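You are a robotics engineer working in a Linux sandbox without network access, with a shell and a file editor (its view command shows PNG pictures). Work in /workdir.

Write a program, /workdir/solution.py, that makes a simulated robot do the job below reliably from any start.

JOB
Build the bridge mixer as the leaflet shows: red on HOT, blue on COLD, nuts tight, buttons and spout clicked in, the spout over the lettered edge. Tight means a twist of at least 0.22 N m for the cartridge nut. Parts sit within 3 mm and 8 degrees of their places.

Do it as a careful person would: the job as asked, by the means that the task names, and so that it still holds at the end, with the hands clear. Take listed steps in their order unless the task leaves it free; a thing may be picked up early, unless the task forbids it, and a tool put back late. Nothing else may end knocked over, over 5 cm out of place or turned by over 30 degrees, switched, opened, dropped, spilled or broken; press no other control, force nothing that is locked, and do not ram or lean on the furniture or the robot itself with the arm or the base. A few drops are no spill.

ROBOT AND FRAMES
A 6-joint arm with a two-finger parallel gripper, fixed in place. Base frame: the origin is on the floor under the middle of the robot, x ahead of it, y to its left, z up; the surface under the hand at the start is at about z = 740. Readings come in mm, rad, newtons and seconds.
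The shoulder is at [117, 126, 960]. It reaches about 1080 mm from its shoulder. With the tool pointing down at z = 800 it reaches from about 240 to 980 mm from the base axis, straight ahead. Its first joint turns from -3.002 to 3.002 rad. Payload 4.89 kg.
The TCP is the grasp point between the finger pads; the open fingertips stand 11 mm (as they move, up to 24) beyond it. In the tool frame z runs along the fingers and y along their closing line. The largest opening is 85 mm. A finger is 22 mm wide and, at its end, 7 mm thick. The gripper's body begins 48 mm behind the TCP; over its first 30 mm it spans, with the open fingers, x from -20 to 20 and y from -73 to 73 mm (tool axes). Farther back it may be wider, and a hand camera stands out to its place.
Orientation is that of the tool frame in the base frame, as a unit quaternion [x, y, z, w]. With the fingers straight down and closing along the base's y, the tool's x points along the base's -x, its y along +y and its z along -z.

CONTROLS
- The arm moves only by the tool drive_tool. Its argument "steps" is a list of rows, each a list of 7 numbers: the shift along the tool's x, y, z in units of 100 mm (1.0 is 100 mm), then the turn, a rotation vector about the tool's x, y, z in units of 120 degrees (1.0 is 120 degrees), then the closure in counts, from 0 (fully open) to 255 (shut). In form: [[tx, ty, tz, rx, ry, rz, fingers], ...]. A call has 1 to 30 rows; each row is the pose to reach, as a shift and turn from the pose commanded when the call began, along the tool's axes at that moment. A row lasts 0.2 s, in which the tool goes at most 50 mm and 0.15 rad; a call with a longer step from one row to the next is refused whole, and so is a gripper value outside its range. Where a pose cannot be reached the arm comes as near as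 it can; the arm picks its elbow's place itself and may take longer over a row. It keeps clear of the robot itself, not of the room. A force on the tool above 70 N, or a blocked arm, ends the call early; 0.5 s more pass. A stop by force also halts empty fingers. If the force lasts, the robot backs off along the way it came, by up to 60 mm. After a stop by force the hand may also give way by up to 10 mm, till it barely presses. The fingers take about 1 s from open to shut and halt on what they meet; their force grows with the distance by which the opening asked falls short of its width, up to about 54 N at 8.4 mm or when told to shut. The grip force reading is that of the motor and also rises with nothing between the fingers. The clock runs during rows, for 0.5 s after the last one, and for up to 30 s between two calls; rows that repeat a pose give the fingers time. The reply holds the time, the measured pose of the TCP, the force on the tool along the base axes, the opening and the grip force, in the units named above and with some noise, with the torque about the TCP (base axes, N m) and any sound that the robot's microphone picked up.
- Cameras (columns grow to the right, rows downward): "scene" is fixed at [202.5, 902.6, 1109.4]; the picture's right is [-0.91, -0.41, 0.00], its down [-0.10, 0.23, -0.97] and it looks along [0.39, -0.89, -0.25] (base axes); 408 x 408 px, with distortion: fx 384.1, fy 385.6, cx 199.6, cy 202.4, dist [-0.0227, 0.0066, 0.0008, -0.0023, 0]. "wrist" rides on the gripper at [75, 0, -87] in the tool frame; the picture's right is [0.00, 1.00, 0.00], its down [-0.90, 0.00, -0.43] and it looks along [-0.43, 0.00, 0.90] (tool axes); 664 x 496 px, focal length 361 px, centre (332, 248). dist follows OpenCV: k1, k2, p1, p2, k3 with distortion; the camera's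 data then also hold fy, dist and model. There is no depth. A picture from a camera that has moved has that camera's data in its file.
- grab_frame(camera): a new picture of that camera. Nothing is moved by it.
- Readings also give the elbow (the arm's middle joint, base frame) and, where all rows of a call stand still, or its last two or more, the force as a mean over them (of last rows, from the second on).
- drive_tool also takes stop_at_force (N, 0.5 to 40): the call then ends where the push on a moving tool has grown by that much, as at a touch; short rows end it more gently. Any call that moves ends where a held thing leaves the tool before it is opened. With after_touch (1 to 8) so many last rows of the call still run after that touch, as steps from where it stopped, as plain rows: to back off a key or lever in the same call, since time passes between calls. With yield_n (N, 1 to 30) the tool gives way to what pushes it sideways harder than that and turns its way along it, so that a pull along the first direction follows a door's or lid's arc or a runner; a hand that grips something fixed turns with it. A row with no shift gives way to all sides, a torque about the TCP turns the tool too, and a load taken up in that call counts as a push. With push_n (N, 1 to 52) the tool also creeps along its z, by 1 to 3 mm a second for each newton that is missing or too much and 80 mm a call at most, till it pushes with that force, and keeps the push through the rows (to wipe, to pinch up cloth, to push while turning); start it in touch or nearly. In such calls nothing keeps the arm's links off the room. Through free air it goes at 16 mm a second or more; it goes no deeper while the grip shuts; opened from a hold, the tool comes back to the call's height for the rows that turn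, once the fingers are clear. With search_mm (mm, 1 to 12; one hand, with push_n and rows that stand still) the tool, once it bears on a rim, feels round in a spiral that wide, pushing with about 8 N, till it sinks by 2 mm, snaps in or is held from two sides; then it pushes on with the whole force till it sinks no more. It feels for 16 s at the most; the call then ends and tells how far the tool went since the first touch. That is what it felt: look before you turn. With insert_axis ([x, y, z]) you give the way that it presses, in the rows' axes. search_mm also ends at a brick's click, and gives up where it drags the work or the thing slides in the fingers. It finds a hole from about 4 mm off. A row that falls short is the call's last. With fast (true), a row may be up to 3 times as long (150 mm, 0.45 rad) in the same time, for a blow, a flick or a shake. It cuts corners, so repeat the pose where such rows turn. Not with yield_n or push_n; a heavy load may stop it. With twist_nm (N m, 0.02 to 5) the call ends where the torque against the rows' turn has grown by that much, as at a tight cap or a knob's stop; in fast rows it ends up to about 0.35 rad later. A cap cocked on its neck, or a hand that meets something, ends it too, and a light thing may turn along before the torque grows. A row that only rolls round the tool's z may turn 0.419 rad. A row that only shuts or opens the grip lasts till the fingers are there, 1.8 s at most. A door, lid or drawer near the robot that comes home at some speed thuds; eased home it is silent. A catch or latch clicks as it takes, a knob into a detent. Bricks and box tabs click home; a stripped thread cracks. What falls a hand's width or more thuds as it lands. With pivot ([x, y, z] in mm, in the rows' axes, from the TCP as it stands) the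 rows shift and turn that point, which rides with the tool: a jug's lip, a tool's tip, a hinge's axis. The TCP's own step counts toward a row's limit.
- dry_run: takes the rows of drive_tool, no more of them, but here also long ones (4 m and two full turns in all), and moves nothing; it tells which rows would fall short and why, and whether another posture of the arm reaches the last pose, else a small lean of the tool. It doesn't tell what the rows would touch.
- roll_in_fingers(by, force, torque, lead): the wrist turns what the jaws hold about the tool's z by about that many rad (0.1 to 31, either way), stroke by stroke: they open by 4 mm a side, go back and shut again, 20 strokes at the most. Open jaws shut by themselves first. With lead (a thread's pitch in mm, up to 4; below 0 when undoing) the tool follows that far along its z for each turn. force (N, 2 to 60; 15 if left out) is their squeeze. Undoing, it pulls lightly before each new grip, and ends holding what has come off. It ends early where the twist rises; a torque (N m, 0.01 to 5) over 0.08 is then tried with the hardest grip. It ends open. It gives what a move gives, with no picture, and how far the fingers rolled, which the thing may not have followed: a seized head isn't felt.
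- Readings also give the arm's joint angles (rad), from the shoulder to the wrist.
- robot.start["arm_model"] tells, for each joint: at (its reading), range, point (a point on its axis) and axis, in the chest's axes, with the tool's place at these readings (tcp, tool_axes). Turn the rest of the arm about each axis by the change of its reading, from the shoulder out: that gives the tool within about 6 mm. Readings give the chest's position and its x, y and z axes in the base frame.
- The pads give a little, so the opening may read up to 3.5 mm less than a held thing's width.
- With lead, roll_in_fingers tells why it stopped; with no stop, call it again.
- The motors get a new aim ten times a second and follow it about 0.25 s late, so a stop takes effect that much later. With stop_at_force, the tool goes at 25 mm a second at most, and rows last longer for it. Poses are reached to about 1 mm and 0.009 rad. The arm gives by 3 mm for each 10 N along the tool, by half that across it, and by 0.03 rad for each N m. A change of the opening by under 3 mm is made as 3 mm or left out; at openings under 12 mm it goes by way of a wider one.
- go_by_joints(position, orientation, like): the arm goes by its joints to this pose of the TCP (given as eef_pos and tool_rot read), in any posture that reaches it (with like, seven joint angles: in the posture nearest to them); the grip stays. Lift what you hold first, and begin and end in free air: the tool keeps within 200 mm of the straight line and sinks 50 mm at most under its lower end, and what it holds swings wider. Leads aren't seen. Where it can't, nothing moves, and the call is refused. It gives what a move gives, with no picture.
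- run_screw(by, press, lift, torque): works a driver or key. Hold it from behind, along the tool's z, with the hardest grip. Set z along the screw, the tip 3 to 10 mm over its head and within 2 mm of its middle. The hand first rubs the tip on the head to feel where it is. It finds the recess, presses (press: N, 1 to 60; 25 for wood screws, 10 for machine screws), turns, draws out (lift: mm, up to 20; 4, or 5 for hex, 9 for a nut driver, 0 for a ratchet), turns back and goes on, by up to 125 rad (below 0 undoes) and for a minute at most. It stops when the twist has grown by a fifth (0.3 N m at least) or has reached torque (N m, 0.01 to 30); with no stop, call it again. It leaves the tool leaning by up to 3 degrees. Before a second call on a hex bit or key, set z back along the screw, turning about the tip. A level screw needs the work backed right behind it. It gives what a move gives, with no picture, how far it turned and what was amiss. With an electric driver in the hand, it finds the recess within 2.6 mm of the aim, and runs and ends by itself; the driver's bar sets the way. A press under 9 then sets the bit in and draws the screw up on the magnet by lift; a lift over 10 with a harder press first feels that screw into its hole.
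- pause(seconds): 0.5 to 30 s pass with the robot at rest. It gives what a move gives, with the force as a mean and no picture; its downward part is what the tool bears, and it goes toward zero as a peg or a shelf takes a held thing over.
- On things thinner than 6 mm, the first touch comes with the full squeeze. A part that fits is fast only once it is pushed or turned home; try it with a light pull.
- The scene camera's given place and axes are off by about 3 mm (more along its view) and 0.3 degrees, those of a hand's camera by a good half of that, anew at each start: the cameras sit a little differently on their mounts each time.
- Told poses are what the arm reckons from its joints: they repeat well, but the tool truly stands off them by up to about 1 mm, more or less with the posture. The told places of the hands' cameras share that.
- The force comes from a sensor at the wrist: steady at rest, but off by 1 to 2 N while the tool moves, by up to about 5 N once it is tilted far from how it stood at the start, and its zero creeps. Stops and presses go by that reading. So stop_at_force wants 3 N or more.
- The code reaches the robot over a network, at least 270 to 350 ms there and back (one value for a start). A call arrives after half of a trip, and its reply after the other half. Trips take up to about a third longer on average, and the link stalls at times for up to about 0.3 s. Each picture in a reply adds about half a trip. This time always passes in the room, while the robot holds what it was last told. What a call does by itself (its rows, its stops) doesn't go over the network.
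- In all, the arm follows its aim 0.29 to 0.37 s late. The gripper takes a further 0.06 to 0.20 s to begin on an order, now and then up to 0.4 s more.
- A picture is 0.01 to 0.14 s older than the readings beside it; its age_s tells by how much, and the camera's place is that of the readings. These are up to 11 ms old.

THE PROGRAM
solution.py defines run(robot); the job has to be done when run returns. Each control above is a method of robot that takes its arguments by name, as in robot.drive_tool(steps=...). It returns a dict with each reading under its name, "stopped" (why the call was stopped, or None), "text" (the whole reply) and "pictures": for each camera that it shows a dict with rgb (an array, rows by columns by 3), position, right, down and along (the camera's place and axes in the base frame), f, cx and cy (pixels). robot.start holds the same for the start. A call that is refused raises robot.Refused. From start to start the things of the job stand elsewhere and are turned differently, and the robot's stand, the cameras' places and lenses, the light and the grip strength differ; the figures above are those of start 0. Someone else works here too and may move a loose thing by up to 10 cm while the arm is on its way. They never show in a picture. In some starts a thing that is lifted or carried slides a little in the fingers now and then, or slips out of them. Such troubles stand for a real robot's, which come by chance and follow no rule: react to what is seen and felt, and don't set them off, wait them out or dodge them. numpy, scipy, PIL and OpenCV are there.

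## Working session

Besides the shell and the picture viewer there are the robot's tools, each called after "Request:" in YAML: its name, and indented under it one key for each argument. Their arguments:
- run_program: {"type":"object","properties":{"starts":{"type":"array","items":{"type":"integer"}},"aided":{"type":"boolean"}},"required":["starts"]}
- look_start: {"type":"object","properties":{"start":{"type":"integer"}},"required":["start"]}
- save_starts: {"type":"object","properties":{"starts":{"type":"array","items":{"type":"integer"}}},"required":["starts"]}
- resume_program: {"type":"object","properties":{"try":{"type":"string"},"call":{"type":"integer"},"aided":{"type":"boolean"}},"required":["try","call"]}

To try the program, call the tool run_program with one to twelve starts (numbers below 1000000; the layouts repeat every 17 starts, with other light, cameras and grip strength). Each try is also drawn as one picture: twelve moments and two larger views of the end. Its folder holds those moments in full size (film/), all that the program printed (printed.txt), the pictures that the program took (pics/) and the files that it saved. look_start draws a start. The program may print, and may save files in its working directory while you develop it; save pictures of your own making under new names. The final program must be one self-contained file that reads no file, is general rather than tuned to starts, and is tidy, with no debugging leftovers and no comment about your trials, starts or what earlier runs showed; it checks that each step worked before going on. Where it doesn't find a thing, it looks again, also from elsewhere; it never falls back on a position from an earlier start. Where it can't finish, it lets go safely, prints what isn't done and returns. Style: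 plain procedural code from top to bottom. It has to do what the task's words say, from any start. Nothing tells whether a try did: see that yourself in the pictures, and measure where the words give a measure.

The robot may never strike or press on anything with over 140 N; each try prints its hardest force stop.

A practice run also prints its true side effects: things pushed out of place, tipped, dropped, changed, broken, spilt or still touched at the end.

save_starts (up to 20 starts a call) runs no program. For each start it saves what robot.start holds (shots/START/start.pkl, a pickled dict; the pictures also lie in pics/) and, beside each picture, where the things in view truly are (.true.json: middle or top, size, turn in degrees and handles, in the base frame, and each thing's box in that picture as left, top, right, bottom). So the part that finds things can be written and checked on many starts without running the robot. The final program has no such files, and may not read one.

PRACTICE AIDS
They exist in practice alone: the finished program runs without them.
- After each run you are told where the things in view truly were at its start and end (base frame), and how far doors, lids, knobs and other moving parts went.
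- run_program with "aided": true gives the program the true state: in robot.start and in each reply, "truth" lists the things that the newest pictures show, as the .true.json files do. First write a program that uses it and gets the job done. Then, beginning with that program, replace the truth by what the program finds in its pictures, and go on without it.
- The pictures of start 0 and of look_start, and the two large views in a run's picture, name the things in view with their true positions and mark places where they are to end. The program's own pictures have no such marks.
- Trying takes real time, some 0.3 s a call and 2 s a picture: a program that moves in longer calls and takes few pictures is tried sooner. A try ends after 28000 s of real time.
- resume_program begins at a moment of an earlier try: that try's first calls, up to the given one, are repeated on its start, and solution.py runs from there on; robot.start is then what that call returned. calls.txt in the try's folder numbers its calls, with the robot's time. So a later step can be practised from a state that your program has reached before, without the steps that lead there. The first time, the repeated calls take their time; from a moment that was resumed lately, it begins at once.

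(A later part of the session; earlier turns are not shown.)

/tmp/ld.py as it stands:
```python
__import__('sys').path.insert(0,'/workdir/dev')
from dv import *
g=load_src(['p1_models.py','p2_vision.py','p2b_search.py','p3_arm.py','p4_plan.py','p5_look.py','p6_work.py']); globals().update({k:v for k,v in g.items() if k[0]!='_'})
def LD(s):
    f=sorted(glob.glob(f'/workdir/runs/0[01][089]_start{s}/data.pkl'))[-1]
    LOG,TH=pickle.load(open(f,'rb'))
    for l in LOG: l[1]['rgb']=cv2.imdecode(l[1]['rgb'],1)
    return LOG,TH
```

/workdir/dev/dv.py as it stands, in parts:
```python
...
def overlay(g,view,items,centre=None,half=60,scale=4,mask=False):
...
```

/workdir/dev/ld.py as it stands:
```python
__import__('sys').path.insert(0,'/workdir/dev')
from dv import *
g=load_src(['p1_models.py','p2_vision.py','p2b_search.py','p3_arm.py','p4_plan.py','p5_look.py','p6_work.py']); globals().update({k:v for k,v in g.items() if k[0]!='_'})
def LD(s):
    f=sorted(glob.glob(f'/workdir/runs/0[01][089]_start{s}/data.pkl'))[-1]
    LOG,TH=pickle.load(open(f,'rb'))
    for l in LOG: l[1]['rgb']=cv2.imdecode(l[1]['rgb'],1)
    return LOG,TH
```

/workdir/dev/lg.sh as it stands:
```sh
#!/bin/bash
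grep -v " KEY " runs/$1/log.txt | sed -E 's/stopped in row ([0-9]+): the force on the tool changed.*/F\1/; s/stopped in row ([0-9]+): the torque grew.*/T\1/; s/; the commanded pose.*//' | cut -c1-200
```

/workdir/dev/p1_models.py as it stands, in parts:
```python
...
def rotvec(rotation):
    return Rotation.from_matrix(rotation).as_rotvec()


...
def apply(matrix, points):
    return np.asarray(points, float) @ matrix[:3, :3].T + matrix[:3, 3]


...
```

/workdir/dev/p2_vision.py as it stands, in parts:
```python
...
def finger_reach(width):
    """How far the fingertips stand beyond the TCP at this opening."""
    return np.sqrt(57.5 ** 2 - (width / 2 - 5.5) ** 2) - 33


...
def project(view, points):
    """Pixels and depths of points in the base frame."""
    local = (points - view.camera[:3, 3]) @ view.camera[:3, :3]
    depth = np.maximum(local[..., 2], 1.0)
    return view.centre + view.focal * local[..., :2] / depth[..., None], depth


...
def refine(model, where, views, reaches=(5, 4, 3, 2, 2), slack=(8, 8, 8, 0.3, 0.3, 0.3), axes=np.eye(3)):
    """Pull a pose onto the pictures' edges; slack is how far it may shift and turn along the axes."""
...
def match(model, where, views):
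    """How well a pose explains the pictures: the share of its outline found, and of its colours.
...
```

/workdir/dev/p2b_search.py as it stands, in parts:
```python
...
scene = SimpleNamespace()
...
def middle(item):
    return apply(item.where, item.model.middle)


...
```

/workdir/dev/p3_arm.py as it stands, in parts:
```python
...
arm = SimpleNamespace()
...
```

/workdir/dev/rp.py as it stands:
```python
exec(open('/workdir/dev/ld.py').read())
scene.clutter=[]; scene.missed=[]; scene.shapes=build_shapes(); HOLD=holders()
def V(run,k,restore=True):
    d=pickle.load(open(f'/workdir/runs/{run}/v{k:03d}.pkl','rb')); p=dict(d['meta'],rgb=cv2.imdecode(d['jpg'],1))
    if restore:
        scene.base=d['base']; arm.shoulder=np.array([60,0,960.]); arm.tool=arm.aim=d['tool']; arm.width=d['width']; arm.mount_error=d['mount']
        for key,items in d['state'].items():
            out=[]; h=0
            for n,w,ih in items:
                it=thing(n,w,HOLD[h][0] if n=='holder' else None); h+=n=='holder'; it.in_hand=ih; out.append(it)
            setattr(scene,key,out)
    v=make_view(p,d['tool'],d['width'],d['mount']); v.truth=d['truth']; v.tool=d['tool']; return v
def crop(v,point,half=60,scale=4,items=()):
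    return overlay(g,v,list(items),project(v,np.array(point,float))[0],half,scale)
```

Request:
run_program:
  starts: [35,41,46,47,48,49,50,51,52,53,54,55]
  aided: true

```text
start 35: the program ran to its end; ended at 867 s after 395 calls; force stops 0; side effects: none; picture: runs/022_start35/film.png
truly, at the start (base frame, mm): red cartridge middle [618.0, -317.0, 775.0], turned 173.0 degrees; tap shroud middle [636.0, 415.0, 757.0], turned -126.0 degrees; cross handle middle [740.0, 384.0, 757.0], turned -164.0 degrees; blue cartridge middle [749.0, 159.0, 787.0], turned 155.0 degrees; tap shroud middle [849.0, -14.0, 769.0], turned -111.0 degrees; cross handle middle [799.0, -320.0, 752.0], turned 35.0 degrees; flow limiter middle [660.0, -219.0, 760.0], turned 110.0 degrees; spout ring middle [852.0, 394.0, 748.0], turned -168.0 degrees; lift rod middle [835.0, -165.0, 793.0], turned -90.0 degrees; cartridge nut middle [537.0, 267.0, 755.0], turned -24.0 degrees; red button middle [784.0, -39.0, 758.0], turned -92.0 degrees; cartridge nut middle [539.0, -210.0, 755.0], turned 107.0 degrees; blue button middle [723.0, 223.0, 758.0], turned -34.0 degrees; swan-neck spout middle [838.0, 286.0, 819.0], turned 0.0 degrees; mixer base middle [660.0, 35.0, 789.0], turned -90.0 degrees; mixer board middle [710.0, 35.0, 758.0], turned -90.0 degrees
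truly, at the end (base frame, mm): tap shroud middle [659.0, -43.0, 827.0], turned 159.0 degrees; cross handle middle [659.0, 113.0, 855.0], turned -179.0 degrees; tap shroud middle [660.0, 112.0, 827.0], turned -123.0 degrees; cross handle middle [660.0, -43.0, 855.0], turned 0.0 degrees; spout ring middle [660.0, 35.0, 818.0], turned -150.0 degrees; lift rod middle [694.0, 35.0, 815.0], turned -90.0 degrees; red button middle [660.0, 113.0, 871.0], turned -89.0 degrees; blue button middle [660.0, -43.0, 871.0], turned -65.0 degrees; swan-neck spout middle [623.0, 35.0, 870.0], turned -90.0 degrees; mixer base middle [660.0, 35.0, 789.0], turned -90.0 degrees; mixer board middle [710.0, 35.0, 758.0], turned -90.0 degrees; mixer leaflet middle [993.0, 34.0, 873.0], turned -88.0 degrees
limiter: it has been moved
The mixer is built.

start 41: the program ran to its end; ended at 480 s after 212 calls; force stops 0; side effects: none; picture: runs/022_start41/film.png
truly, at the start (base frame, mm): red cartridge middle [603.0, -209.0, 775.0], turned 143.0 degrees; tap shroud middle [720.0, 440.0, 764.0], turned 159.0 degrees; cross handle middle [794.0, 351.0, 761.0], turned 160.0 degrees; blue cartridge middle [863.0, 131.0, 787.0], turned -48.0 degrees; tap shroud middle [940.0, -9.0, 769.0], turned -32.0 degrees; cross handle middle [803.0, -224.0, 761.0], turned -106.0 degrees; flow limiter middle [814.0, -148.0, 760.0], turned -172.0 degrees; spout ring middle [911.0, 332.0, 760.0], turned 1.0 degrees; lift rod middle [935.0, -115.0, 793.0], turned -90.0 degrees; cartridge nut middle [668.0, 245.0, 760.0], turned -137.0 degrees; red button middle [940.0, 83.0, 758.0], turned 83.0 degrees; cartridge nut middle [675.0, -263.0, 757.0], turned -115.0 degrees;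 blue button middle [930.0, 158.0, 758.0], turned -132.0 degrees; swan-neck spout middle [880.0, 446.0, 758.0], turned 91.0 degrees; mixer base middle [760.0, 85.0, 789.0], turned -90.0 degrees; mixer board middle [810.0, 85.0, 758.0], turned -90.0 degrees
truly, at the end (base frame, mm): red cartridge middle [760.0, 164.0, 835.0], turned 90.0 degrees; tap shroud middle [720.0, 440.0, 764.0], turned 159.0 degrees; cross handle middle [794.0, 351.0, 761.0], turned 160.0 degrees; blue cartridge middle [760.0, 8.0, 835.0], turned -90.0 degrees; tap shroud middle [940.0, -9.0, 769.0], turned -32.0 degrees; cross handle middle [803.0, -224.0, 761.0], turned -106.0 degrees; flow limiter middle [814.0, -148.0, 760.0], turned -172.0 degrees; spout ring middle [911.0, 332.0, 760.0], turned 1.0 degrees; lift rod middle [935.0, -115.0, 793.0], turned -90.0 degrees; cartridge nut middle [760.0, 164.0, 823.0], turned -140.0 degrees; red button middle [940.0, 83.0, 758.0], turned 83.0 degrees; cartridge nut middle [675.0, -263.0, 756.0], turned -114.0 degrees; blue button middle [930.0, 158.0, 758.0], turned -132.0 degrees; swan-neck spout middle [880.0, 446.0, 758.0], turned 91.0 degrees
nut: it has been moved
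nut: it has been moved
nut: it has been moved
nut: it has been moved
nut: it has been moved
nut: it has been moved
nut: it has been moved
nut: it has been moved
nut: it has been moved
nut: it has been moved
nut: it has been moved
Not done: nut, shroud, shroud, handle, handle, red button, blue button, limiter, ring, lift rod, spout

start 46: the program ran to its end; ended at 877 s after 412 calls; force stops 0; side effects: none; picture: runs/022_start46/film.png
truly, at the start (base frame, mm): red cartridge middle [667.0, -86.0, 787.0], turned 45.0 degrees; tap shroud middle [632.0, 455.0, 763.0], turned -49.0 degrees; cross handle middle [787.0, 466.0, 761.0], turned -23.0 degrees; blue cartridge middle [885.0, 122.0, 787.0], turned 174.0 degrees; tap shroud middle [935.0, 53.0, 769.0], turned 45.0 degrees; cross handle middle [942.0, -211.0, 758.0], turned 170.0 degrees; flow limiter middle [844.0, -120.0, 760.0], turned -172.0 degrees; spout ring middle [843.0, 365.0, 760.0], turned 38.0 degrees; lift rod middle [935.0, -65.0, 793.0], turned -90.0 degrees; cartridge nut middle [619.0, 341.0, 748.0], turned -83.0 degrees; red button middle [824.0, -54.0, 758.0], turned 33.0 degrees; cartridge nut middle [729.0, -100.0, 760.0], turned -72.0 degrees; blue button middle [922.0, 262.0, 758.0], turned -178.0 degrees; swan-neck spout middle [962.0, 477.0, 758.0], turned 59.0 degrees
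truly, at the end (base frame, mm): tap shroud middle [761.0, 57.0, 827.0], turned 22.0 degrees; cross handle middle [760.0, 213.0, 855.0], turned -90.0 degrees; tap shroud middle [761.0, 213.0, 827.0], turned 43.0 degrees; cross handle middle [760.0, 57.0, 855.0], turned 180.0 degrees; spout ring middle [760.0, 135.0, 818.0], turned 68.0 degrees; lift rod middle [794.0, 135.0, 815.0], turned 15.0 degrees; red button middle [760.0, 213.0, 871.0], turned 38.0 degrees; blue button middle [760.0, 57.0, 871.0], turned -179.0 degrees; swan-neck spout middle [724.0, 135.0, 870.0], turned -89.0 degrees; mixer base middle [760.0, 135.0, 789.0], turned -90.0 degrees; mixer board middle [810.0, 135.0, 758.0], turned -90.0 degrees; mixer leaflet middle [1090.0, 159.0, 873.0], turned -89.0 degrees
The mixer is built.

start 47: the program ran to its end; ended at 1031 s after 484 calls; force stops 0; side effects: none; picture: runs/022_start47/film.png
truly, at the start (base frame, mm): red cartridge middle [551.0, -251.0, 775.0], turned 94.0 degrees; tap shroud middle [637.0, 388.0, 764.0], turned -170.0 degrees; cross handle middle [801.0, 351.0, 761.0], turned 13.0 degrees; blue cartridge middle [894.0, 130.0, 787.0], turned 79.0 degrees; tap shroud middle [863.0, -82.0, 769.0], turned -19.0 degrees; cross handle middle [738.0, -233.0, 761.0], turned 180.0 degrees; flow limiter middle [791.0, -224.0, 760.0], turned 82.0 degrees; spout ring middle [823.0, 274.0, 760.0], turned -59.0 degrees; lift rod middle [885.0, -165.0, 793.0], turned -90.0 degrees; cartridge nut middle [618.0, 165.0, 760.0], turned 69.0 degrees; red button middle [801.0, -108.0, 758.0], turned -162.0 degrees; cartridge nut middle [623.0, -293.0, 760.0], turned 79.0 degrees; blue button middle [901.0, 63.0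, 758.0], turned 174.0 degrees; swan-neck spout middle [935.0, 379.0, 757.0], turned 11.0 degrees; mixer base middle [710.0, 35.0, 789.0], turned -90.0 degrees; mixer board middle [760.0, 35.0, 758.0], turned -90.0 degrees
truly, at the end (base frame, mm): tap shroud middle [710.0, -43.0, 827.0], turned -160.0 degrees; cross handle middle [710.0, 113.0, 855.0], turned 0.0 degrees; tap shroud middle [710.0, 113.0, 827.0], turned -4.0 degrees; cross handle middle [710.0, -43.0, 855.0], turned 180.0 degrees; spout ring middle [711.0, 35.0, 818.0], turned -94.0 degrees; lift rod middle [744.0, 35.0, 815.0], turned -90.0 degrees; red button middle [710.0, 113.0, 871.0], turned -165.0 degrees; blue button middle [710.0, -43.0, 871.0], turned 168.0 degrees; swan-neck spout middle [673.0, 35.0, 870.0], turned -90.0 degrees; mixer base middle [710.0, 35.0, 789.0], turned -90.0 degrees; mixer board middle [760.0, 35.0, 758.0], turned -90.0 degrees; mixer leaflet middle [1040.0, 51.0, 873.0], turned -88.0 degrees
red cartridge: stopped in row 12: the held thing left the tool; the commanded pose is now the measured one
nut: it slipped out
handle: it has been moved
handle: it slipped out
The mixer is built.

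start 48: the program ran to its end; ended at 898 s after 414 calls; force stops 0; side effects: none; picture: runs/022_start48/film.png
truly, at the start (base frame, mm): red cartridge middle [518.0, -102.0, 775.0], turned 162.0 degrees; tap shroud middle [600.0, 415.0, 757.0], turned -11.0 degrees; cross handle middle [706.0, 322.0, 761.0], turned 179.0 degrees; blue cartridge middle [842.0, 186.0, 787.0], turned 23.0 degrees; tap shroud middle [777.0, 99.0, 769.0], turned 158.0 degrees; cross handle middle [879.0, -284.0, 757.0], turned 167.0 degrees; flow limiter middle [896.0, -194.0, 748.0], turned 98.0 degrees; spout ring middle [830.0, 387.0, 755.0], turned 51.0 degrees; lift rod middle [835.0, -165.0, 793.0], turned -90.0 degrees; cartridge nut middle [539.0, 220.0, 755.0], turned -105.0 degrees; red button middle [808.0, -105.0, 758.0], turned 20.0 degrees; cartridge nut middle [513.0, -261.0, 748.0], turned 59.0 degrees; blue button middle [767.0, 203.0, 758.0], turned -143.0 degrees; swan-neck spout middle [731.0, 410.0, 759.0], turned 90.0 degrees; mixer base middle [660.0, 35.0, 789.0], turned -90.0 degrees; mixer board middle [710.0, 35.0, 758.0], turned -90.0 degrees
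truly, at the end (base frame, mm): tap shroud middle [659.0, -43.0, 827.0], turned -86.0 degrees; cross handle middle [660.0, 113.0, 855.0], turned 90.0 degrees; tap shroud middle [660.0, 113.0, 827.0], turned 160.0 degrees; cross handle middle [659.0, -43.0, 855.0], turned -180.0 degrees; spout ring middle [659.0, 35.0, 818.0], turned -32.0 degrees; lift rod middle [694.0, 35.0, 815.0], turned -89.0 degrees; red button middle [660.0, 113.0, 871.0], turned 28.0 degrees; blue button middle [660.0, -43.0, 871.0], turned -129.0 degrees; swan-neck spout middle [623.0, 35.0, 870.0], turned -90.0 degrees; mixer base middle [660.0, 35.0, 789.0], turned -90.0 degrees; mixer board middle [710.0, 35.0, 758.0], turned -90.0 degrees; mixer leaflet middle [992.0, 53.0, 873.0], turned -89.0 degrees
nut: it has been moved
The mixer is built.

start 49: the program ran to its end; ended at 872 s after 404 calls; force stops 0; side effects: none; picture: runs/022_start49/film.png
truly, at the start (base frame, mm): red cartridge middle [623.0, -192.0, 787.0], turned 129.0 degrees; tap shroud middle [606.0, 378.0, 769.0], turned -169.0 degrees; cross handle middle [783.0, 362.0, 761.0], turned 77.0 degrees; blue cartridge middle [816.0, 200.0, 787.0], turned -23.0 degrees; tap shroud middle [851.0, -27.0, 769.0], turned -90.0 degrees; cross handle middle [883.0, -225.0, 761.0], turned -55.0 degrees; flow limiter middle [722.0, -148.0, 760.0], turned -4.0 degrees; spout ring middle [787.0, 444.0, 748.0], turned 159.0 degrees; lift rod middle [885.0, -115.0, 793.0], turned -90.0 degrees; cartridge nut middle [575.0, 268.0, 748.0], turned 123.0 degrees; red button middle [900.0, -79.0, 758.0], turned 91.0 degrees; cartridge nut middle [615.0, -262.0, 757.0], turned 67.0 degrees; blue button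 middle [850.0, 309.0, 758.0], turned -114.0 degrees; swan-neck spout middle [902.0, 444.0, 756.0], turned 61.0 degrees; mixer base middle [710.0, 85.0, 789.0], turned -90.0 degrees; mixer board middle [760.0, 85.0, 758.0], turned -90.0 degrees
truly, at the end (base frame, mm): tap shroud middle [710.0, 7.0, 827.0], turned 137.0 degrees; cross handle middle [710.0, 163.0, 855.0], turned 0.0 degrees; tap shroud middle [709.0, 163.0, 827.0], turned -73.0 degrees; cross handle middle [709.0, 7.0, 855.0], turned -90.0 degrees; spout ring middle [709.0, 85.0, 818.0], turned -163.0 degrees; lift rod middle [744.0, 84.0, 816.0], turned -90.0 degrees; red button middle [710.0, 163.0, 871.0], turned 166.0 degrees; blue button middle [710.0, 7.0, 871.0], turned -108.0 degrees; swan-neck spout middle [673.0, 85.0, 870.0], turned -90.0 degrees; mixer base middle [710.0, 85.0, 789.0], turned -90.0 degrees; mixer board middle [760.0, 85.0, 758.0], turned -90.0 degrees; mixer leaflet middle [1039.0, 85.0, 873.0], turned -89.0 degrees
nut: the grasp missed
The mixer is built.

start 50: the program ran to its end; ended at 1091 s after 507 calls; force stops 0; side effects: none; picture: runs/022_start50/film.png
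truly, at the start (base frame, mm): red cartridge middle [656.0, -90.0, 787.0], turned 144.0 degrees; tap shroud middle [687.0, 368.0, 769.0], turned 6.0 degrees; cross handle middle [770.0, 390.0, 753.0], turned 96.0 degrees; blue cartridge middle [856.0, 223.0, 787.0], turned 12.0 degrees; tap shroud middle [873.0, -106.0, 769.0], turned -17.0 degrees; cross handle middle [843.0, -321.0, 752.0], turned 23.0 degrees; flow limiter middle [961.0, -295.0, 760.0], turned 12.0 degrees; spout ring middle [880.0, 404.0, 748.0], turned 130.0 degrees; lift rod middle [935.0, -165.0, 793.0], turned -90.0 degrees; cartridge nut middle [630.0, 167.0, 748.0], turned 116.0 degrees; red button middle [857.0, 109.0, 758.0], turned 28.0 degrees; cartridge nut middle [676.0, -302.0, 760.0], turned -45.0 degrees; blue button middle [936.0, 67.0, 758.0], turned -152.0 degrees; swan-neck spout middle [961.0, 318.0, 762.0], turned 72.0 degrees
truly, at the end (base frame, mm): tap shroud middle [761.0, -43.0, 827.0], turned -12.0 degrees; cross handle middle [761.0, 113.0, 855.0], turned 0.0 degrees; tap shroud middle [761.0, 114.0, 827.0], turned -9.0 degrees; cross handle middle [761.0, -43.0, 855.0], turned 0.0 degrees; spout ring middle [760.0, 36.0, 818.0], turned -31.0 degrees; lift rod middle [795.0, 35.0, 815.0], turned -89.0 degrees; red button middle [761.0, 113.0, 871.0], turned 36.0 degrees; blue button middle [760.0, -43.0, 871.0], turned -143.0 degrees; swan-neck spout middle [724.0, 35.0, 870.0], turned -89.0 degrees; mixer base middle [760.0, 35.0, 789.0], turned -90.0 degrees; mixer board middle [810.0, 35.0, 758.0], turned -90.0 degrees; mixer leaflet middle [1085.0, 35.0, 873.0], turned -90.0 degrees
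The mixer is built.

start 51: the program ran to its end; ended at 852 s after 384 calls; force stops 0; side effects: none; picture: runs/022_start51/film.png
truly, at the start (base frame, mm): red cartridge middle [442.0, -368.0, 753.0], turned -77.0 degrees; tap shroud middle [569.0, 367.0, 757.0], turned 4.0 degrees; cross handle middle [627.0, 250.0, 761.0], turned 105.0 degrees; blue cartridge middle [696.0, 7.0, 787.0], turned -145.0 degrees; tap shroud middle [738.0, -139.0, 769.0], turned 14.0 degrees; cross handle middle [631.0, -322.0, 761.0], turned 50.0 degrees; flow limiter middle [807.0, -318.0, 760.0], turned 23.0 degrees; spout ring middle [783.0, 235.0, 760.0], turned -14.0 degrees; lift rod middle [785.0, -215.0, 793.0], turned -90.0 degrees; cartridge nut middle [474.0, 194.0, 748.0], turned 165.0 degrees; red button middle [735.0, -45.0, 758.0], turned 96.0 degrees; cartridge nut middle [462.0, -165.0, 748.0], turned -135.0 degrees; blue button middle [788.0, 186.0, 758.0], turned 124.0 degrees; swan-neck spout middle [786.0, 366.0, 757.0], turned 63.0 degrees; mixer base middle [610.0, -15.0, 789.0], turned -90.0 degrees
truly, at the end (base frame, mm): tap shroud middle [610.0, -94.0, 827.0], turned -50.0 degrees; cross handle middle [611.0, 63.0, 855.0], turned 90.0 degrees; tap shroud middle [610.0, 64.0, 827.0], turned 42.0 degrees; cross handle middle [611.0, -93.0, 855.0], turned 90.0 degrees; spout ring middle [610.0, -15.0, 818.0], turned -135.0 degrees; lift rod middle [644.0, -15.0, 815.0], turned -90.0 degrees; red button middle [610.0, 63.0, 871.0], turned 30.0 degrees; blue button middle [610.0, -93.0, 871.0], turned 126.0 degrees; swan-neck spout middle [574.0, -15.0, 870.0], turned -90.0 degrees; mixer base middle [610.0, -15.0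, 789.0], turned -90.0 degrees; mixer board middle [660.0, -15.0, 758.0], turned -90.0 degrees; mixer leaflet middle [939.0, -41.0, 873.0], turned -88.0 degrees
The mixer is built.

start 52: the program ran to its end; ended at 761 s after 359 calls; force stops 0; side effects: none; picture: runs/022_start52/film.png
truly, at the start (base frame, mm): red cartridge middle [618.0, -317.0, 775.0], turned 173.0 degrees; tap shroud middle [636.0, 415.0, 757.0], turned -126.0 degrees; cross handle middle [740.0, 385.0, 757.0], turned -164.0 degrees; blue cartridge middle [749.0, 159.0, 787.0], turned 155.0 degrees; tap shroud middle [849.0, -14.0, 769.0], turned -111.0 degrees; cross handle middle [799.0, -319.0, 752.0], turned 35.0 degrees; spout ring middle [852.0, 394.0, 748.0], turned -168.0 degrees; lift rod middle [835.0, -165.0, 793.0], turned -90.0 degrees; cartridge nut middle [537.0, 267.0, 755.0], turned -24.0 degrees; red button middle [784.0, -39.0, 758.0], turned -92.0 degrees; cartridge nut middle [539.0, -209.0, 755.0], turned 107.0 degrees; blue button middle [723.0, 223.0, 758.0], turned -34.0 degrees; swan-neck spout middle [838.0, 286.0, 819.0], turned 0.0 degrees; mixer base middle [660.0, 35.0, 789.0], turned -90.0 degrees
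truly, at the end (base frame, mm): tap shroud middle [660.0, -42.0, 827.0], turned 153.0 degrees; cross handle middle [660.0, 113.0, 855.0], turned -180.0 degrees; tap shroud middle [659.0, 114.0, 827.0], turned -112.0 degrees; cross handle middle [660.0, -42.0, 855.0], turned 0.0 degrees; spout ring middle [661.0, 35.0, 818.0], turned -144.0 degrees; lift rod middle [693.0, 35.0, 815.0], turned -90.0 degrees; red button middle [660.0, 113.0, 871.0], turned -92.0 degrees; blue button middle [660.0, -42.0, 871.0], turned -35.0 degrees; swan-neck spout middle [623.0, 35.0, 870.0], turned -90.0 degrees; mixer base middle [660.0, 35.0, 789.0], turned -90.0 degrees; mixer board middle [710.0, 35.0, 758.0], turned -90.0 degrees; mixer leaflet middle [993.0, 35.0, 873.0], turned -88.0 degrees
The mixer is built.

start 53: the program ran to its end; ended at 1024 s after 466 calls; force stops 0; side effects: none; picture: runs/022_start53/film.png
truly, at the start (base frame, mm): red cartridge middle [556.0, -80.0, 787.0], turned 149.0 degrees; tap shroud middle [571.0, 498.0, 763.0], turned -21.0 degrees; cross handle middle [705.0, 508.0, 749.0], turned -125.0 degrees; blue cartridge middle [744.0, 120.0, 787.0], turned 103.0 degrees; tap shroud middle [830.0, 72.0, 769.0], turned -13.0 degrees; cross handle middle [831.0, -124.0, 761.0], turned 154.0 degrees; flow limiter middle [772.0, -196.0, 760.0], turned -91.0 degrees; spout ring middle [762.0, 384.0, 760.0], turned -107.0 degrees; lift rod middle [835.0, -65.0, 793.0], turned -90.0 degrees; cartridge nut middle [559.0, 359.0, 760.0], turned 95.0 degrees; red button middle [801.0, -21.0, 758.0], turned 40.0 degrees; cartridge nut middle [526.0, 11.0, 748.0], turned -63.0 degrees; blue button middle [826.0, 306.0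, 758.0], turned 71.0 degrees; swan-neck spout middle [829.0, 517.0, 757.0], turned 67.0 degrees
truly, at the end (base frame, mm): tap shroud middle [660.0, 57.0, 827.0], turned 18.0 degrees; cross handle middle [661.0, 212.0, 855.0], turned -180.0 degrees; tap shroud middle [660.0, 213.0, 827.0], turned -13.0 degrees; cross handle middle [660.0, 57.0, 855.0], turned 90.0 degrees; spout ring middle [660.0, 136.0, 818.0], turned -53.0 degrees; lift rod middle [694.0, 134.0, 815.0], turned -91.0 degrees; red button middle [660.0, 213.0, 871.0], turned 88.0 degrees; blue button middle [660.0, 57.0, 871.0], turned 33.0 degrees; swan-neck spout middle [624.0, 134.0, 870.0], turned -88.0 degrees; mixer base middle [660.0, 135.0, 789.0], turned -90.0 degrees; mixer board middle [710.0, 135.0, 758.0], turned -90.0 degrees; mixer leaflet middle [985.0, 126.0, 873.0], turned -90.0 degrees
shroud: stopped in row 6: the held thing left the tool; the commanded pose is now the measured one
shroud: stopped in row 4: the held thing left the tool; the commanded pose is now the measured one
red button: the grasp missed
The mixer is built.

start 54: the program ran to its end; ended at 833 s after 392 calls; force stops 0; side effects: none; picture: runs/022_start54/film.png
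truly, at the start (base frame, mm): red cartridge middle [633.0, -262.0, 775.0], turned 55.0 degrees; tap shroud middle [715.0, 472.0, 757.0], turned -93.0 degrees; cross handle middle [780.0, 331.0, 761.0], turned -69.0 degrees; blue cartridge middle [953.0, 69.0, 787.0], turned -118.0 degrees; tap shroud middle [932.0, -66.0, 769.0], turned -86.0 degrees; cross handle middle [965.0, -192.0, 761.0], turned -128.0 degrees; flow limiter middle [888.0, -231.0, 760.0], turned 31.0 degrees; spout ring middle [889.0, 344.0, 760.0], turned -65.0 degrees; lift rod middle [935.0, -115.0, 793.0], turned -90.0 degrees; cartridge nut middle [664.0, 313.0, 760.0], turned -178.0 degrees; red button middle [849.0, 214.0, 758.0], turned -170.0 degrees; cartridge nut middle [721.0, -150.0, 760.0], turned -73.0 degrees; blue button middle [885.0, 52.0, 758.0], turned -152.0 degrees; swan-neck spout middle [803.0, 442.0, 761.0], turned 96.0 degrees; mixer base middle [760.0, 85.0, 789.0], turned -90.0 degrees; mixer board middle [810.0, 85.0, 758.0], turned -90.0 degrees
truly, at the end (base frame, mm): tap shroud middle [759.0, 7.0, 827.0], turned -150.0 degrees; cross handle middle [760.0, 163.0, 855.0], turned -91.0 degrees; tap shroud middle [760.0, 163.0, 827.0], turned -49.0 degrees; cross handle middle [760.0, 7.0, 855.0], turned -180.0 degrees; spout ring middle [760.0, 84.0, 818.0], turned -29.0 degrees; lift rod middle [794.0, 85.0, 815.0], turned -91.0 degrees; red button middle [760.0, 163.0, 871.0], turned -175.0 degrees; blue button middle [760.0, 7.0, 871.0], turned -159.0 degrees; swan-neck spout middle [723.0, 84.0, 870.0], turned -89.0 degrees; mixer base middle [760.0, 85.0, 789.0], turned -90.0 degrees; mixer board middle [810.0, 85.0, 758.0], turned -90.0 degrees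; mixer leaflet middle [1095.0, 82.0, 873.0], turned -90.0 degrees
shroud: stopped in row 18: the held thing left the tool; the commanded pose is now the measured one
The mixer is built.

start 55: the program ran to its end; ended at 773 s after 373 calls; force stops 0; side effects: none; picture: runs/022_start55/film.png
truly, at the start (base frame, mm): red cartridge middle [627.0, -178.0, 787.0], turned -100.0 degrees; tap shroud middle [581.0, 252.0, 769.0], turned -80.0 degrees; cross handle middle [684.0, 357.0, 749.0], turned 3.0 degrees; blue cartridge middle [781.0, -19.0, 787.0], turned 129.0 degrees; tap shroud middle [758.0, -221.0, 769.0], turned -167.0 degrees; cross handle middle [800.0, -369.0, 752.0], turned 36.0 degrees; flow limiter middle [708.0, -281.0, 760.0], turned -166.0 degrees; spout ring middle [747.0, 334.0, 756.0], turned 73.0 degrees; lift rod middle [835.0, -215.0, 793.0], turned -90.0 degrees; cartridge nut middle [537.0, 150.0, 755.0], turned 89.0 degrees; red button middle [838.0, 105.0, 758.0], turned 0.0 degrees; cartridge nut middle [512.0, -221.0, 748.0], turned -67.0 degrees; blue button middle [751.0, 148.0, 758.0], turned -105.0 degrees; swan-neck spout middle [828.0, 349.0, 760.0], turned 100.0 degrees; mixer base middle [660.0, -15.0, 789.0], turned -90.0 degrees
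truly, at the end (base frame, mm): tap shroud middle [659.0, 63.0, 827.0], turned -99.0 degrees; cross handle middle [659.0, 63.0, 855.0], turned 0.0 degrees; tap shroud middle [660.0, -93.0, 827.0], turned -138.0 degrees; cross handle middle [660.0, -93.0, 855.0], turned -1.0 degrees; spout ring middle [659.0, -15.0, 818.0], turned 101.0 degrees; lift rod middle [693.0, -15.0, 815.0], turned 165.0 degrees; red button middle [660.0, 63.0, 871.0], turned 3.0 degrees; blue button middle [660.0, -93.0, 871.0], turned -98.0 degrees; swan-neck spout middle [623.0, -15.0, 870.0], turned -90.0 degrees; mixer base middle [660.0, -15.0, 789.0], turned -90.0 degrees; mixer board middle [710.0, -15.0, 758.0], turned -90.0 degrees; mixer leaflet middle [995.0, -7.0, 873.0], turned -91.0 degrees
The mixer is built.
```

```bash
cd /workdir && export OMP_NUM_THREADS=1 OPENBLAS_NUM_THREADS=1; bash dev/lg.sh 022_start41 | grep -vE "stroke" | cut -c1-170 | head -64; for s in 35 46 47 48 49 50 51 52 53 54 55; do bash dev/lg.sh 022_start$s | grep -E " base \(|holder rod|stock missing" | head -3 | tr '\n' ' '; echo; done
```

```text
  30 p10 base (760.6 85.8 752.7) mount (1.3 0.8 -3.6) leaflet (999.8 96.2 740.7)
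  90 p25 holder rod 0.43
  90 p25 stock missing [] real 745
 128 p27 inspect red cartridge 0.59 0.47 0.59 moved (-0.4 0.1 0.6) ERR(0.9 0.9 0.7) tilt 0/0 yaw+0
 128 p27 grasp direct w8 p0 l0 o16 (603.9 -208.1 775.7)
 132 p28 near red cartridge 0.48 0.57 moved (0.1 0.0 -0.0) ERR(1.0 1.0 0.7) tilt 0/0 yaw+1
 136 p28 in (0.0 -0.3 0.0) None
 137 p28 width 8.00 8
 140 p28 lifted (-0.9 -0.1 -1.7) 8.00 None
 144 p29 hold w8.0 q0.18 ERR(1.0 -0.7 3.2) tilt 0/0 yaw+0 firm (0.2 0.0 0.1)(-0.0 0.0 -0.0) q0.17 slid (-4.9 0.0 11.7)(0.0 19.4 -0.1) q0.30 
 144 p29 base shift (0.5 0.1 -0.0) 0.54
 146 p29 above (-0.3 -0.5 0.6)
 150 p29 lowered 1.95 (-0.1 -0.7) (0.1 -0.3 0.2) F1
 152 p30 sits red cartridge 0.35 (0.6 0.0 1.9) 0.27 0.00 moved (0.3 0.8 -0.0) ERR(1.3 0.9 2.6) tilt 0/0 yaw-11
 152 p30 ===== done red cartridge
 160 p32 inspect blue cartridge 0.54 0.54 0.54 moved (0.1 -0.5 -0.6) ERR(0.5 0.4 0.7) tilt 0/0 yaw-2
 160 p32 grasp direct w8 p0 l0 o16 (863.5 131.5 787.7)
 164 p33 near blue cartridge 0.44 0.54 moved (-0.1 -0.1 -0.0) ERR(0.4 0.4 0.7) tilt 0/0 yaw-3
 167 p33 in (-0.0 -0.7 -0.2) None
 169 p33 width 8.00 8
 171 p33 lifted (0.0 -0.5 -1.6) 8.00 None
 174 p34 hold w8.0 q0.12 ERR(1.7 -0.2 0.8) tilt 0/1 yaw+0 firm (0.1 0.0 0.1)(-0.0 -0.3 -0.0) q0.14 slid (-5.6 0.0 11.5)(0.0 1.6 -0.0) q0.25 
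 174 p34 base shift (-0.1 -0.2 0.0) 0.71
 177 p34 above (0.0 -0.1 -0.5)
 180 p34 lowered -0.28 (0.1 -1.3) (-2.4 -2.1 16.4) None
 184 p35 sits blue cartridge 0.46 (0.1 0.2 0.0) 0.39 0.00 moved (-0.1 1.9 0.3) ERR(0.7 1.3 0.7) tilt 0/0 yaw-2
 184 p35 ===== done blue cartridge
 191 p37 inspect nut 0.68 0.69 0.69 moved (-0.5 -0.1 0.6) ERR(0.5 1.0 0.7) tilt 0/0
 191 p37 grasp direct w34 p0 l0 o16 (668.5 246.0 760.7)
 196 p38 near nut 0.49 0.66 moved (0.1 0.0 0.0) ERR(0.6 1.0 0.7) tilt 0/0
 199 p38 in (-0.6 0.8 0.1) None
 201 p38 width 33.20 34
 203 p38 lifted (0.1 -0.9 -1.2) 33.20 None
 206 p39 hold w33.2 q0.16 ERR(-0.0 -1.0 1.0) tilt 0/0 firm (-0.1 0.0 -0.1)(0.0 -0.1 -0.0) q0.17 slid (-0.2 0.0 -0.1)(0.0 0.0 -0.0) q0.17 
 206 p39 base shift (-0.2 0.3 -0.0) 0.66
 208 p39 above (0.4 0.0 -0.2)
 212 p39 lowered 4.13 (-0.3 -1.0) (1.2 0.1 -0.8) F2
 230 p39 TEXT ['the tool went since the first touch: [0.2, -0.2, -0.3]']
 230 p39 searched 0.12 (-0.5 -1.5)
 291 p40 sits nut 0.60 (-1.1 -0.6 -0.2) 0.38 0.00 moved (-0.5 0.6 -4.8) ERR(-0.5 -0.8 0.6) tilt 0/0
 291 p40 ===== done nut
 299 p42 inspect nut 0.66 0.66 0.66 moved (-0.2 -0.2 -0.2) ERR(1.1 0.5 0.8) tilt 35/35
 299 p42 grasp direct w34 p0 l35 o16 (676.1 -262.5 756.8)
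 304 p43 near nut 0.13 0.63 moved (0.0 -0.1 -0.2) ERR(1.1 0.4 0.6) tilt 35/35
 304 p43 TROUBLE it has been moved
 309 p44 follow 0.73 0.59 (-0.2 0.7 0.0) 2
 316 p46 inspect nut 0.65 0.66 0.66 moved (-0.1 -0.0 -0.3) ERR(1.0 0.5 0.5) tilt 35/35
 316 p46 grasp direct w34 p0 l35 o16 (676.0 -262.5 756.5)
 321 p47 near nut 0.13 0.65 moved (0.1 -0.1 -0.2) ERR(1.1 0.4 0.3) tilt 35/35
 321 p47 TROUBLE it has been moved
 326 p48 follow 0.73 0.65 (-0.3 0.5 0.0) 2
 333 p50 inspect nut 0.65 0.66 0.66 moved (0.0 -0.0 0.4) ERR(1.0 0.5 0.8) tilt 35/35
 333 p50 grasp direct w34 p0 l35 o16 (676.0 -262.5 756.8)
 338 p51 near nut 0.13 0.63 moved (0.1 -0.1 -0.3) ERR(1.1 0.3 0.5) tilt 35/35
 338 p51 TROUBLE it has been moved
 343 p52 follow 0.72 0.51 (-0.1 0.9 0.0) 2
 350 p54 inspect nut 0.67 0.66 0.67 moved (-0.1 0.1 -0.1) ERR(0.9 0.6 0.7) tilt 35/35
 350 p54 grasp direct w34 p0 l35 o16 (675.9 -262.4 756.7)
 356 p55 near nut 0.13 0.66 moved (0.0 -0.0 -0.1) ERR(0.9 0.5 0.6) tilt 35/35
 356 p55 TROUBLE it has been moved
 360 p56 follow 0.74 0.54 (-0.2 0.8 0.0) 2
 368 p58 inspect nut 0.67 0.67 0.67 moved (0.1 -0.0 -0.1) ERR(1.1 0.5 0.6) tilt 35/35
 368 p58 grasp direct w34 p0 l35 o16 (676.1 -262.5 756.6)
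 373 p59 near nut 0.13 0.67 moved (0.0 -0.0 -0.1) ERR(1.1 0.5 0.5) tilt 35/35
  32 p10 base (659.5 35.2 751.3) mount (-0.2 -1.4 0.6) leaflet (901.8 32.0 739.3)   96 p25 holder rod 0.39   96 p25 stock missing [] real 582 
  30 p10 base (760.1 135.0 751.5) mount (-0.4 1.3 0.3) leaflet (998.1 157.2 739.5)   92 p25 holder rod 0.54   92 p25 stock missing [] real 748 
  30 p10 base (710.3 34.4 752.2) mount (-0.9 -0.3 3.1) leaflet (948.6 46.6 740.2)   93 p25 holder rod 0.48   93 p25 stock missing [] real 740 
  30 p10 base (659.5 35.0 751.7) mount (-0.9 1.0 -0.6) leaflet (900.2 50.9 739.7)   92 p25 holder rod 0.38   92 p25 stock missing [] real 734 
  30 p10 base (709.7 85.3 752.3) mount (-1.2 1.8 -1.2) leaflet (948.2 83.3 740.3)   92 p25 holder rod 0.45   92 p25 stock missing [] real 576 
  31 p10 base (760.4 35.0 752.0) mount (-0.1 2.3 1.6) leaflet (992.7 34.9 740.0)   92 p25 holder rod 0.43   92 p25 stock missing [] real 745 
  33 p10 base (610.6 -15.5 751.9) mount (-1.5 0.5 -2.1) leaflet (848.5 -44.6 739.9)   97 p25 holder rod 0.45   97 p25 stock missing [] real 748 
  30 p10 base (660.4 35.7 752.5) mount (0.4 1.8 0.9) leaflet (902.3 32.4 740.5)   92 p25 holder rod 0.43   92 p25 stock missing [] real 580 
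  32 p10 base (659.8 134.9 752.0) mount (-0.9 -1.1 0.3) leaflet (893.7 126.7 740.0)   95 p25 holder rod 0.45   95 p25 stock missing [] real 679 
  30 p10 base (759.8 86.2 752.0) mount (-1.8 -0.3 -2.7) leaflet (1003.1 82.5 740.0)   93 p25 holder rod 0.45   93 p25 stock missing [] real 739 
  30 p10 base (658.8 -15.2 751.4) mount (-1.1 -1.1 0.5) leaflet (902.6 -6.2 739.4)   90 p25 holder rod 0.40   90 p25 stock missing [] real 651 
```

```bash
cd /workdir && export OMP_NUM_THREADS=1 OPENBLAS_NUM_THREADS=1; cat > /tmp/t2.py <<'E'
exec(open('/workdir/dev/rp.py').read())
import glob
for f in sorted(glob.glob('/workdir/runs/022_*/v011.pkl')):
    d=pickle.load(open(f,'rb')); m=d['meta']
    print(f[14:25],m['f'],m['cx'],m['cy'],m.get('dist'),m.get('fy'),d['mount'][:3,3].round(1),np.degrees(rotvec(d['mount'][:3,:3])).round(2),'yaw',np.degrees(rotvec(d['base'][:3,:3]))[2].round(2))
ims=[]
for k in (43,39,34,38):
    v=V('022_start41',k)
    it=scene.held[0] if scene.held else min([i for i in scene.loose if i.name=='nut'],key=lambda i:np.linalg.norm(middle(i)-arm.tool[:3,3]))
    ims.append(overlay(g,v,[(it.model,it.where)],project(v,middle(it))[0],80,4))
cv2.imwrite('/tmp/o.png',np.vstack([np.hstack(ims[:2]),np.hstack(ims[2:4])]))
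E
python3 /tmp/t2.py
```

```text
022_start35 361.1 332.0 248.0 None None [-0.2 -1.4  0.6] [-0.11 -0.07  0.11] yaw -0.05
022_start41 361.1 332.0 248.0 None None [ 1.3  0.8 -3.6] [-0.09 -0.57 -0.28] yaw 0.01
022_start46 361.1 332.0 248.0 None None [-0.4  1.3  0.3] [ 0.08 -0.02  0.03] yaw -0.0
022_start47 361.1 332.0 248.0 None None [-0.9 -0.3  3.1] [ 0.27  0.09 -0.04] yaw -0.11
022_start48 361.1 332.0 248.0 None None [-0.9  1.  -0.6] [-0.31 -0.1   0.15] yaw -0.04
022_start49 361.1 332.0 248.0 None None [-1.2  1.8 -1.2] [-0.21  0.14 -0.04] yaw 0.05
022_start50 361.1 332.0 248.0 None None [-0.1  2.3  1.6] [-0.14  0.1  -0.03] yaw -0.07
022_start51 361.1 332.0 248.0 None None [-1.5  0.5 -2.1] [ 0.01 -0.09  0.1 ] yaw -0.02
022_start52 361.1 332.0 248.0 None None [0.4 1.8 0.9] [-0.13 -0.14  0.12] yaw 0.01
022_start53 361.1 332.0 248.0 None None [-0.9 -1.1  0.3] [-0.04  0.07  0.1 ] yaw 0.01
022_start54 361.1 332.0 248.0 None None [-1.8 -0.3 -2.7] [-0.09  0.01  0.18] yaw 0.08
022_start55 361.1 332.0 248.0 None None [-1.1 -1.1  0.5] [-0.35  0.13  0.27] yaw -0.01
```

View /tmp/o.png

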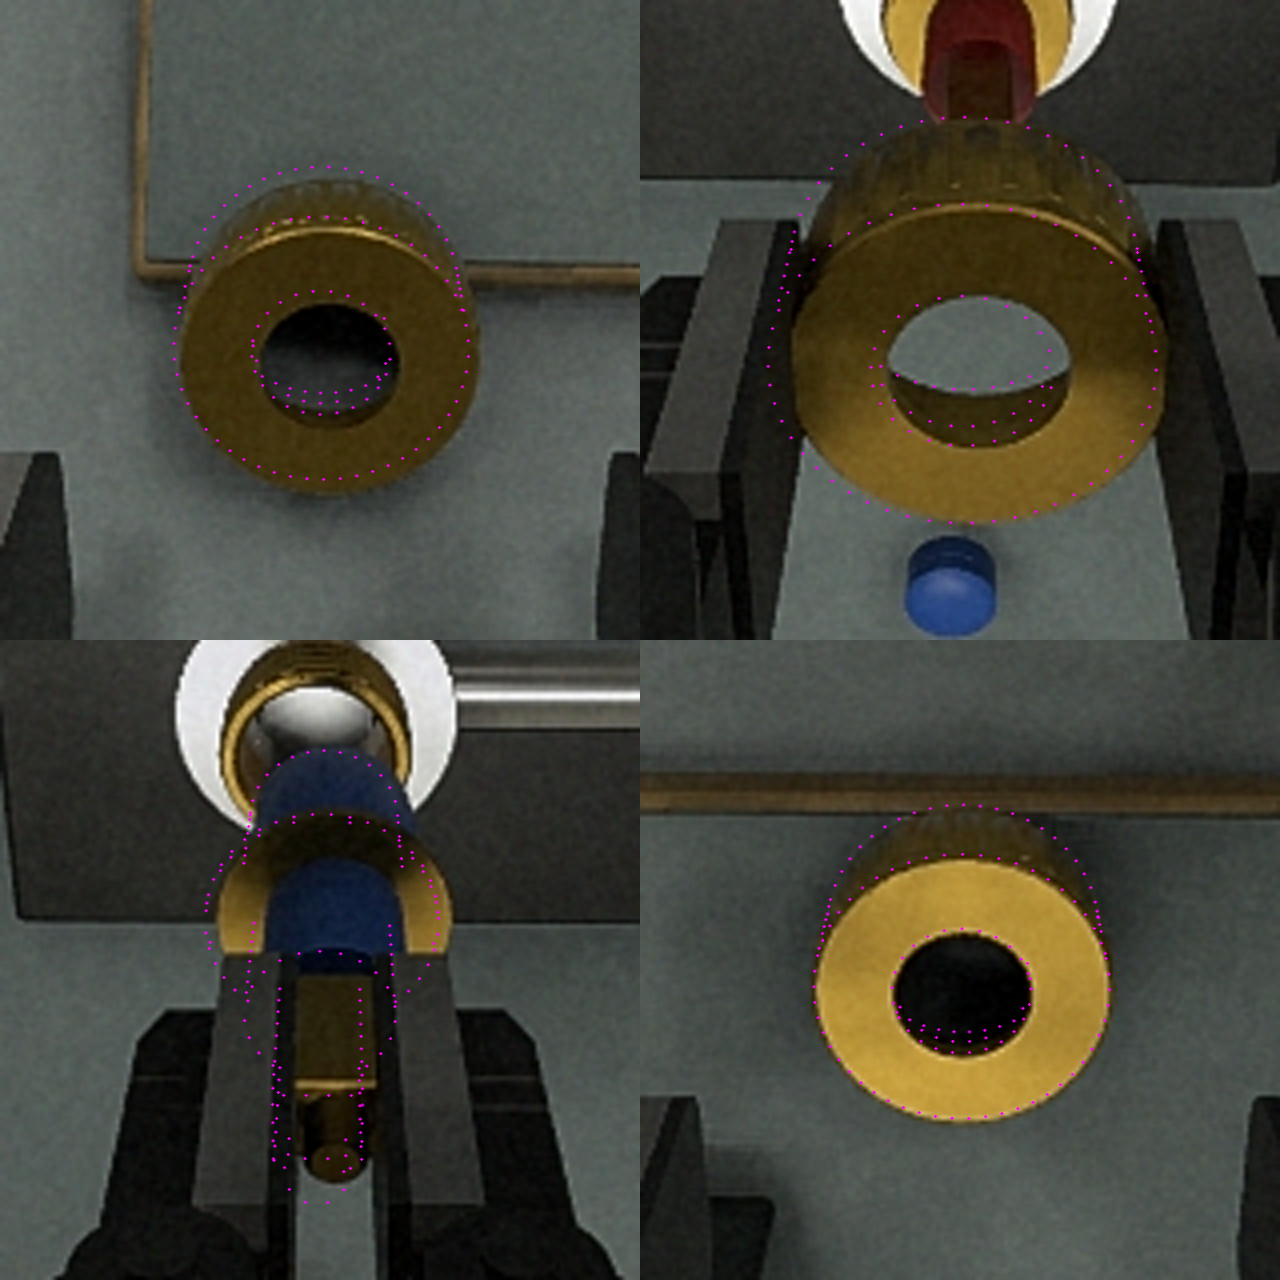

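```bash
cd /workdir && export OMP_NUM_THREADS=1 OPENBLAS_NUM_THREADS=1; cat > /tmp/t3.py <<'E'
exec(open('/workdir/dev/rp.py').read())
import glob,re
def finger_offset(views):
    view = views[-1]
    (column, row), depth = project(view, apply(arm.tool, (0, 0, finger_reach(arm.width) - 5)))
    band = np.median([v.tone[round(row) - 25:round(row) + 25].mean(2) for v in views], 0)
    mirror = sum(np.convolve(line, -line) for line in np.diff(band, axis=1))
    near = round(2*column) + np.arange(-24, 24)
    return ((near[mirror[near].argmax()] + 1) / 2 - column) * depth / view.focal
for f in sorted(glob.glob('/workdir/runs/022_*/log.txt')):
    run=f.split('/')[-2]
    views=[V(run,k) for k in range(2,12)]
    o=finger_offset(views)
    ys=[];fo=[];name=''
    for l in open(f):
        m=re.match(r'\s*\d+ p(\d+) hold',l)
        if m:
            v=V(run,int(m.group(1))); it=scene.held[0]
            if it.name in ('nut','red cartridge','blue cartridge','red button','blue button'):
                ax=arm.tool[:3,:3]
                w=refine(it.model,it.where,[v],(7,6,4,3,2,2),(1,1,1,0.003,0.01,0.01),ax)
                ys.append(((apply(w,it.model.middle)-middle(it))@ax)[1]); fo.append(finger_offset([v]))
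    print(run,'%.2f'%o,np.round(ys,1),np.round(fo,1))
E
python3 /tmp/t3.py; grep -h " near " runs/022_*/log.txt | sed -E 's/.* near ([a-z ]+) ([0-9.-]+) ([0-9.-]+) .*/\2 \3 \1/' | awk '{print $1/$2, $0}' | sort -n | awk '$2!=0.13' | head -24
```

```text
0.0138889 0.01 0.72 nut
0.0327869 0.02 0.61 limiter
0.0727273 0.04 0.55 handle
0.1875 0.12 0.64 nut
0.222222 0.14 0.63 nut
0.253968 0.16 0.63 nut
0.311475 0.19 0.61 nut
0.490909 0.27 0.55 spout
0.588235 0.30 0.51 spout
0.629032 0.39 0.62 shroud
0.62963 0.34 0.54 lift rod
0.695652 0.32 0.46 lift rod
0.707692 0.46 0.65 shroud
0.709677 0.44 0.62 shroud
0.711538 0.37 0.52 shroud
0.722222 0.39 0.54 shroud
0.724138 0.42 0.58 ring
0.729167 0.35 0.48 lift rod
0.731343 0.49 0.67 shroud
0.742424 0.49 0.66 nut
0.74359 0.58 0.78 blue button
0.743902 0.61 0.82 blue button
0.757576 0.50 0.66 handle
0.767123 0.56 0.73 ringTraceback (most recent call last):
  File "/tmp/t3.py", line 18, in <module>
    v=V(run,int(m.group(1))); it=scene.held[0]
                                 ~~~~~~~~~~^^^
IndexError: list index out of range
```

```bash
cd /workdir && export OMP_NUM_THREADS=1 OPENBLAS_NUM_THREADS=1; sed -i "s/p(\\\\d+) hold'/p(\\\\d+) hold w'/" /tmp/t3.py dev/reg.py; python3 /tmp/t3.py; grep -H " near " runs/022_*/log.txt | grep -v start41 | awk '{for(i=1;i<=NF;i++) if($i ~ /^0\.[0-9]+$/){ if($i<0.5*$(i+1)) print; break}}' | cut -c1-170
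```

```text
022_start35 -0.07 [-0.2 -0.1 -0.1 -0.1 -0.1 -0.1 -0.1] [-0. -0. -0. -0. -0. -0. -0.]
022_start41 1.75 [1.4 1.4 1.5] [1.6 1.6 1.6]
022_start46 -0.34 [-0.3 -0.2 -0.4 -0.4 -0.4 -0.3] [-0.3 -0.3 -0.3 -0.3 -0.3 -0.3]
022_start47 -0.42 [-0.2 -0.1 -0.2 -0.3 -0.3 -0.3 -0.3] [-0.2 -0.2 -0.2 -0.2 -0.2 -0.2 -0.2]
022_start48 -0.20 [-0.1 -0.1 -0.2 -0.2 -0.2 -0.2] [-0.1 -0.1 -0.1 -0.1 -0.1 -0.1]
022_start49 -0.26 [-0.1 -0.1 -0.4 -0.3 -0.3 -0.3] [-0.2 -0.2 -0.2 -0.2 -0.2 -0.2]
022_start50 -0.34 [-0.1 -0.1 -0.3 -0.2 -0.2 -0.2] [-0.4 -0.4 -0.4 -0.4 -0.2 -0.4]
022_start51 -0.31 [-0.4 -0.3 -0.3 -0.5 -0.4 -0.5 -0.4] [-0.4 -0.4 -0.4 -0.4 -0.4 -0.4 -0.4]
022_start52 -0.06 [ 0.1  0.1 -0.  -0.  -0.1 -0.1] [-0.1 -0.1 -0.1 -0.1 -0.1 -0.1]
022_start53 -0.35 [-0.3  0.2 -0.4 -0.5 -0.4 -0.4 -0.5] [-0.4 -0.4 -0.4 -0.5 -0.5 -0.5 -0.5]
022_start54 -0.40 [-0.4 -0.5 -0.5 -0.4 -0.5 -0.5] [-0.2 -0.2 -0.2 -0.2 -0.4 -0.4]
022_start55 -0.33 [-0.3  0.1 -0.2 -0.3 -0.4 -0.4] [-0.2 -0.2 -0.2 -0.2 -0.2 -0.2]
runs/022_start35/log.txt: 650 p81 near limiter 0.02 0.61 moved (-0.0 -0.0 -0.0) ERR(72.3 15.3 -1.4) tilt 0/1
runs/022_start35/log.txt: 812 p106 near spout 0.27 0.55 moved (-0.1 0.0 0.1) ERR(-0.4 0.0 -2.1) tilt 3/3
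runs/022_start47/log.txt: 576 p81 near handle 0.04 0.55 moved (0.0 0.0 0.0) ERR(79.4 23.6 0.2) tilt 0/0 yaw+4
runs/022_start48/log.txt: 200 p38 near nut 0.01 0.72 moved (0.0 0.0 0.0) ERR(23.9 -51.5 6.9) tilt 29/0
```

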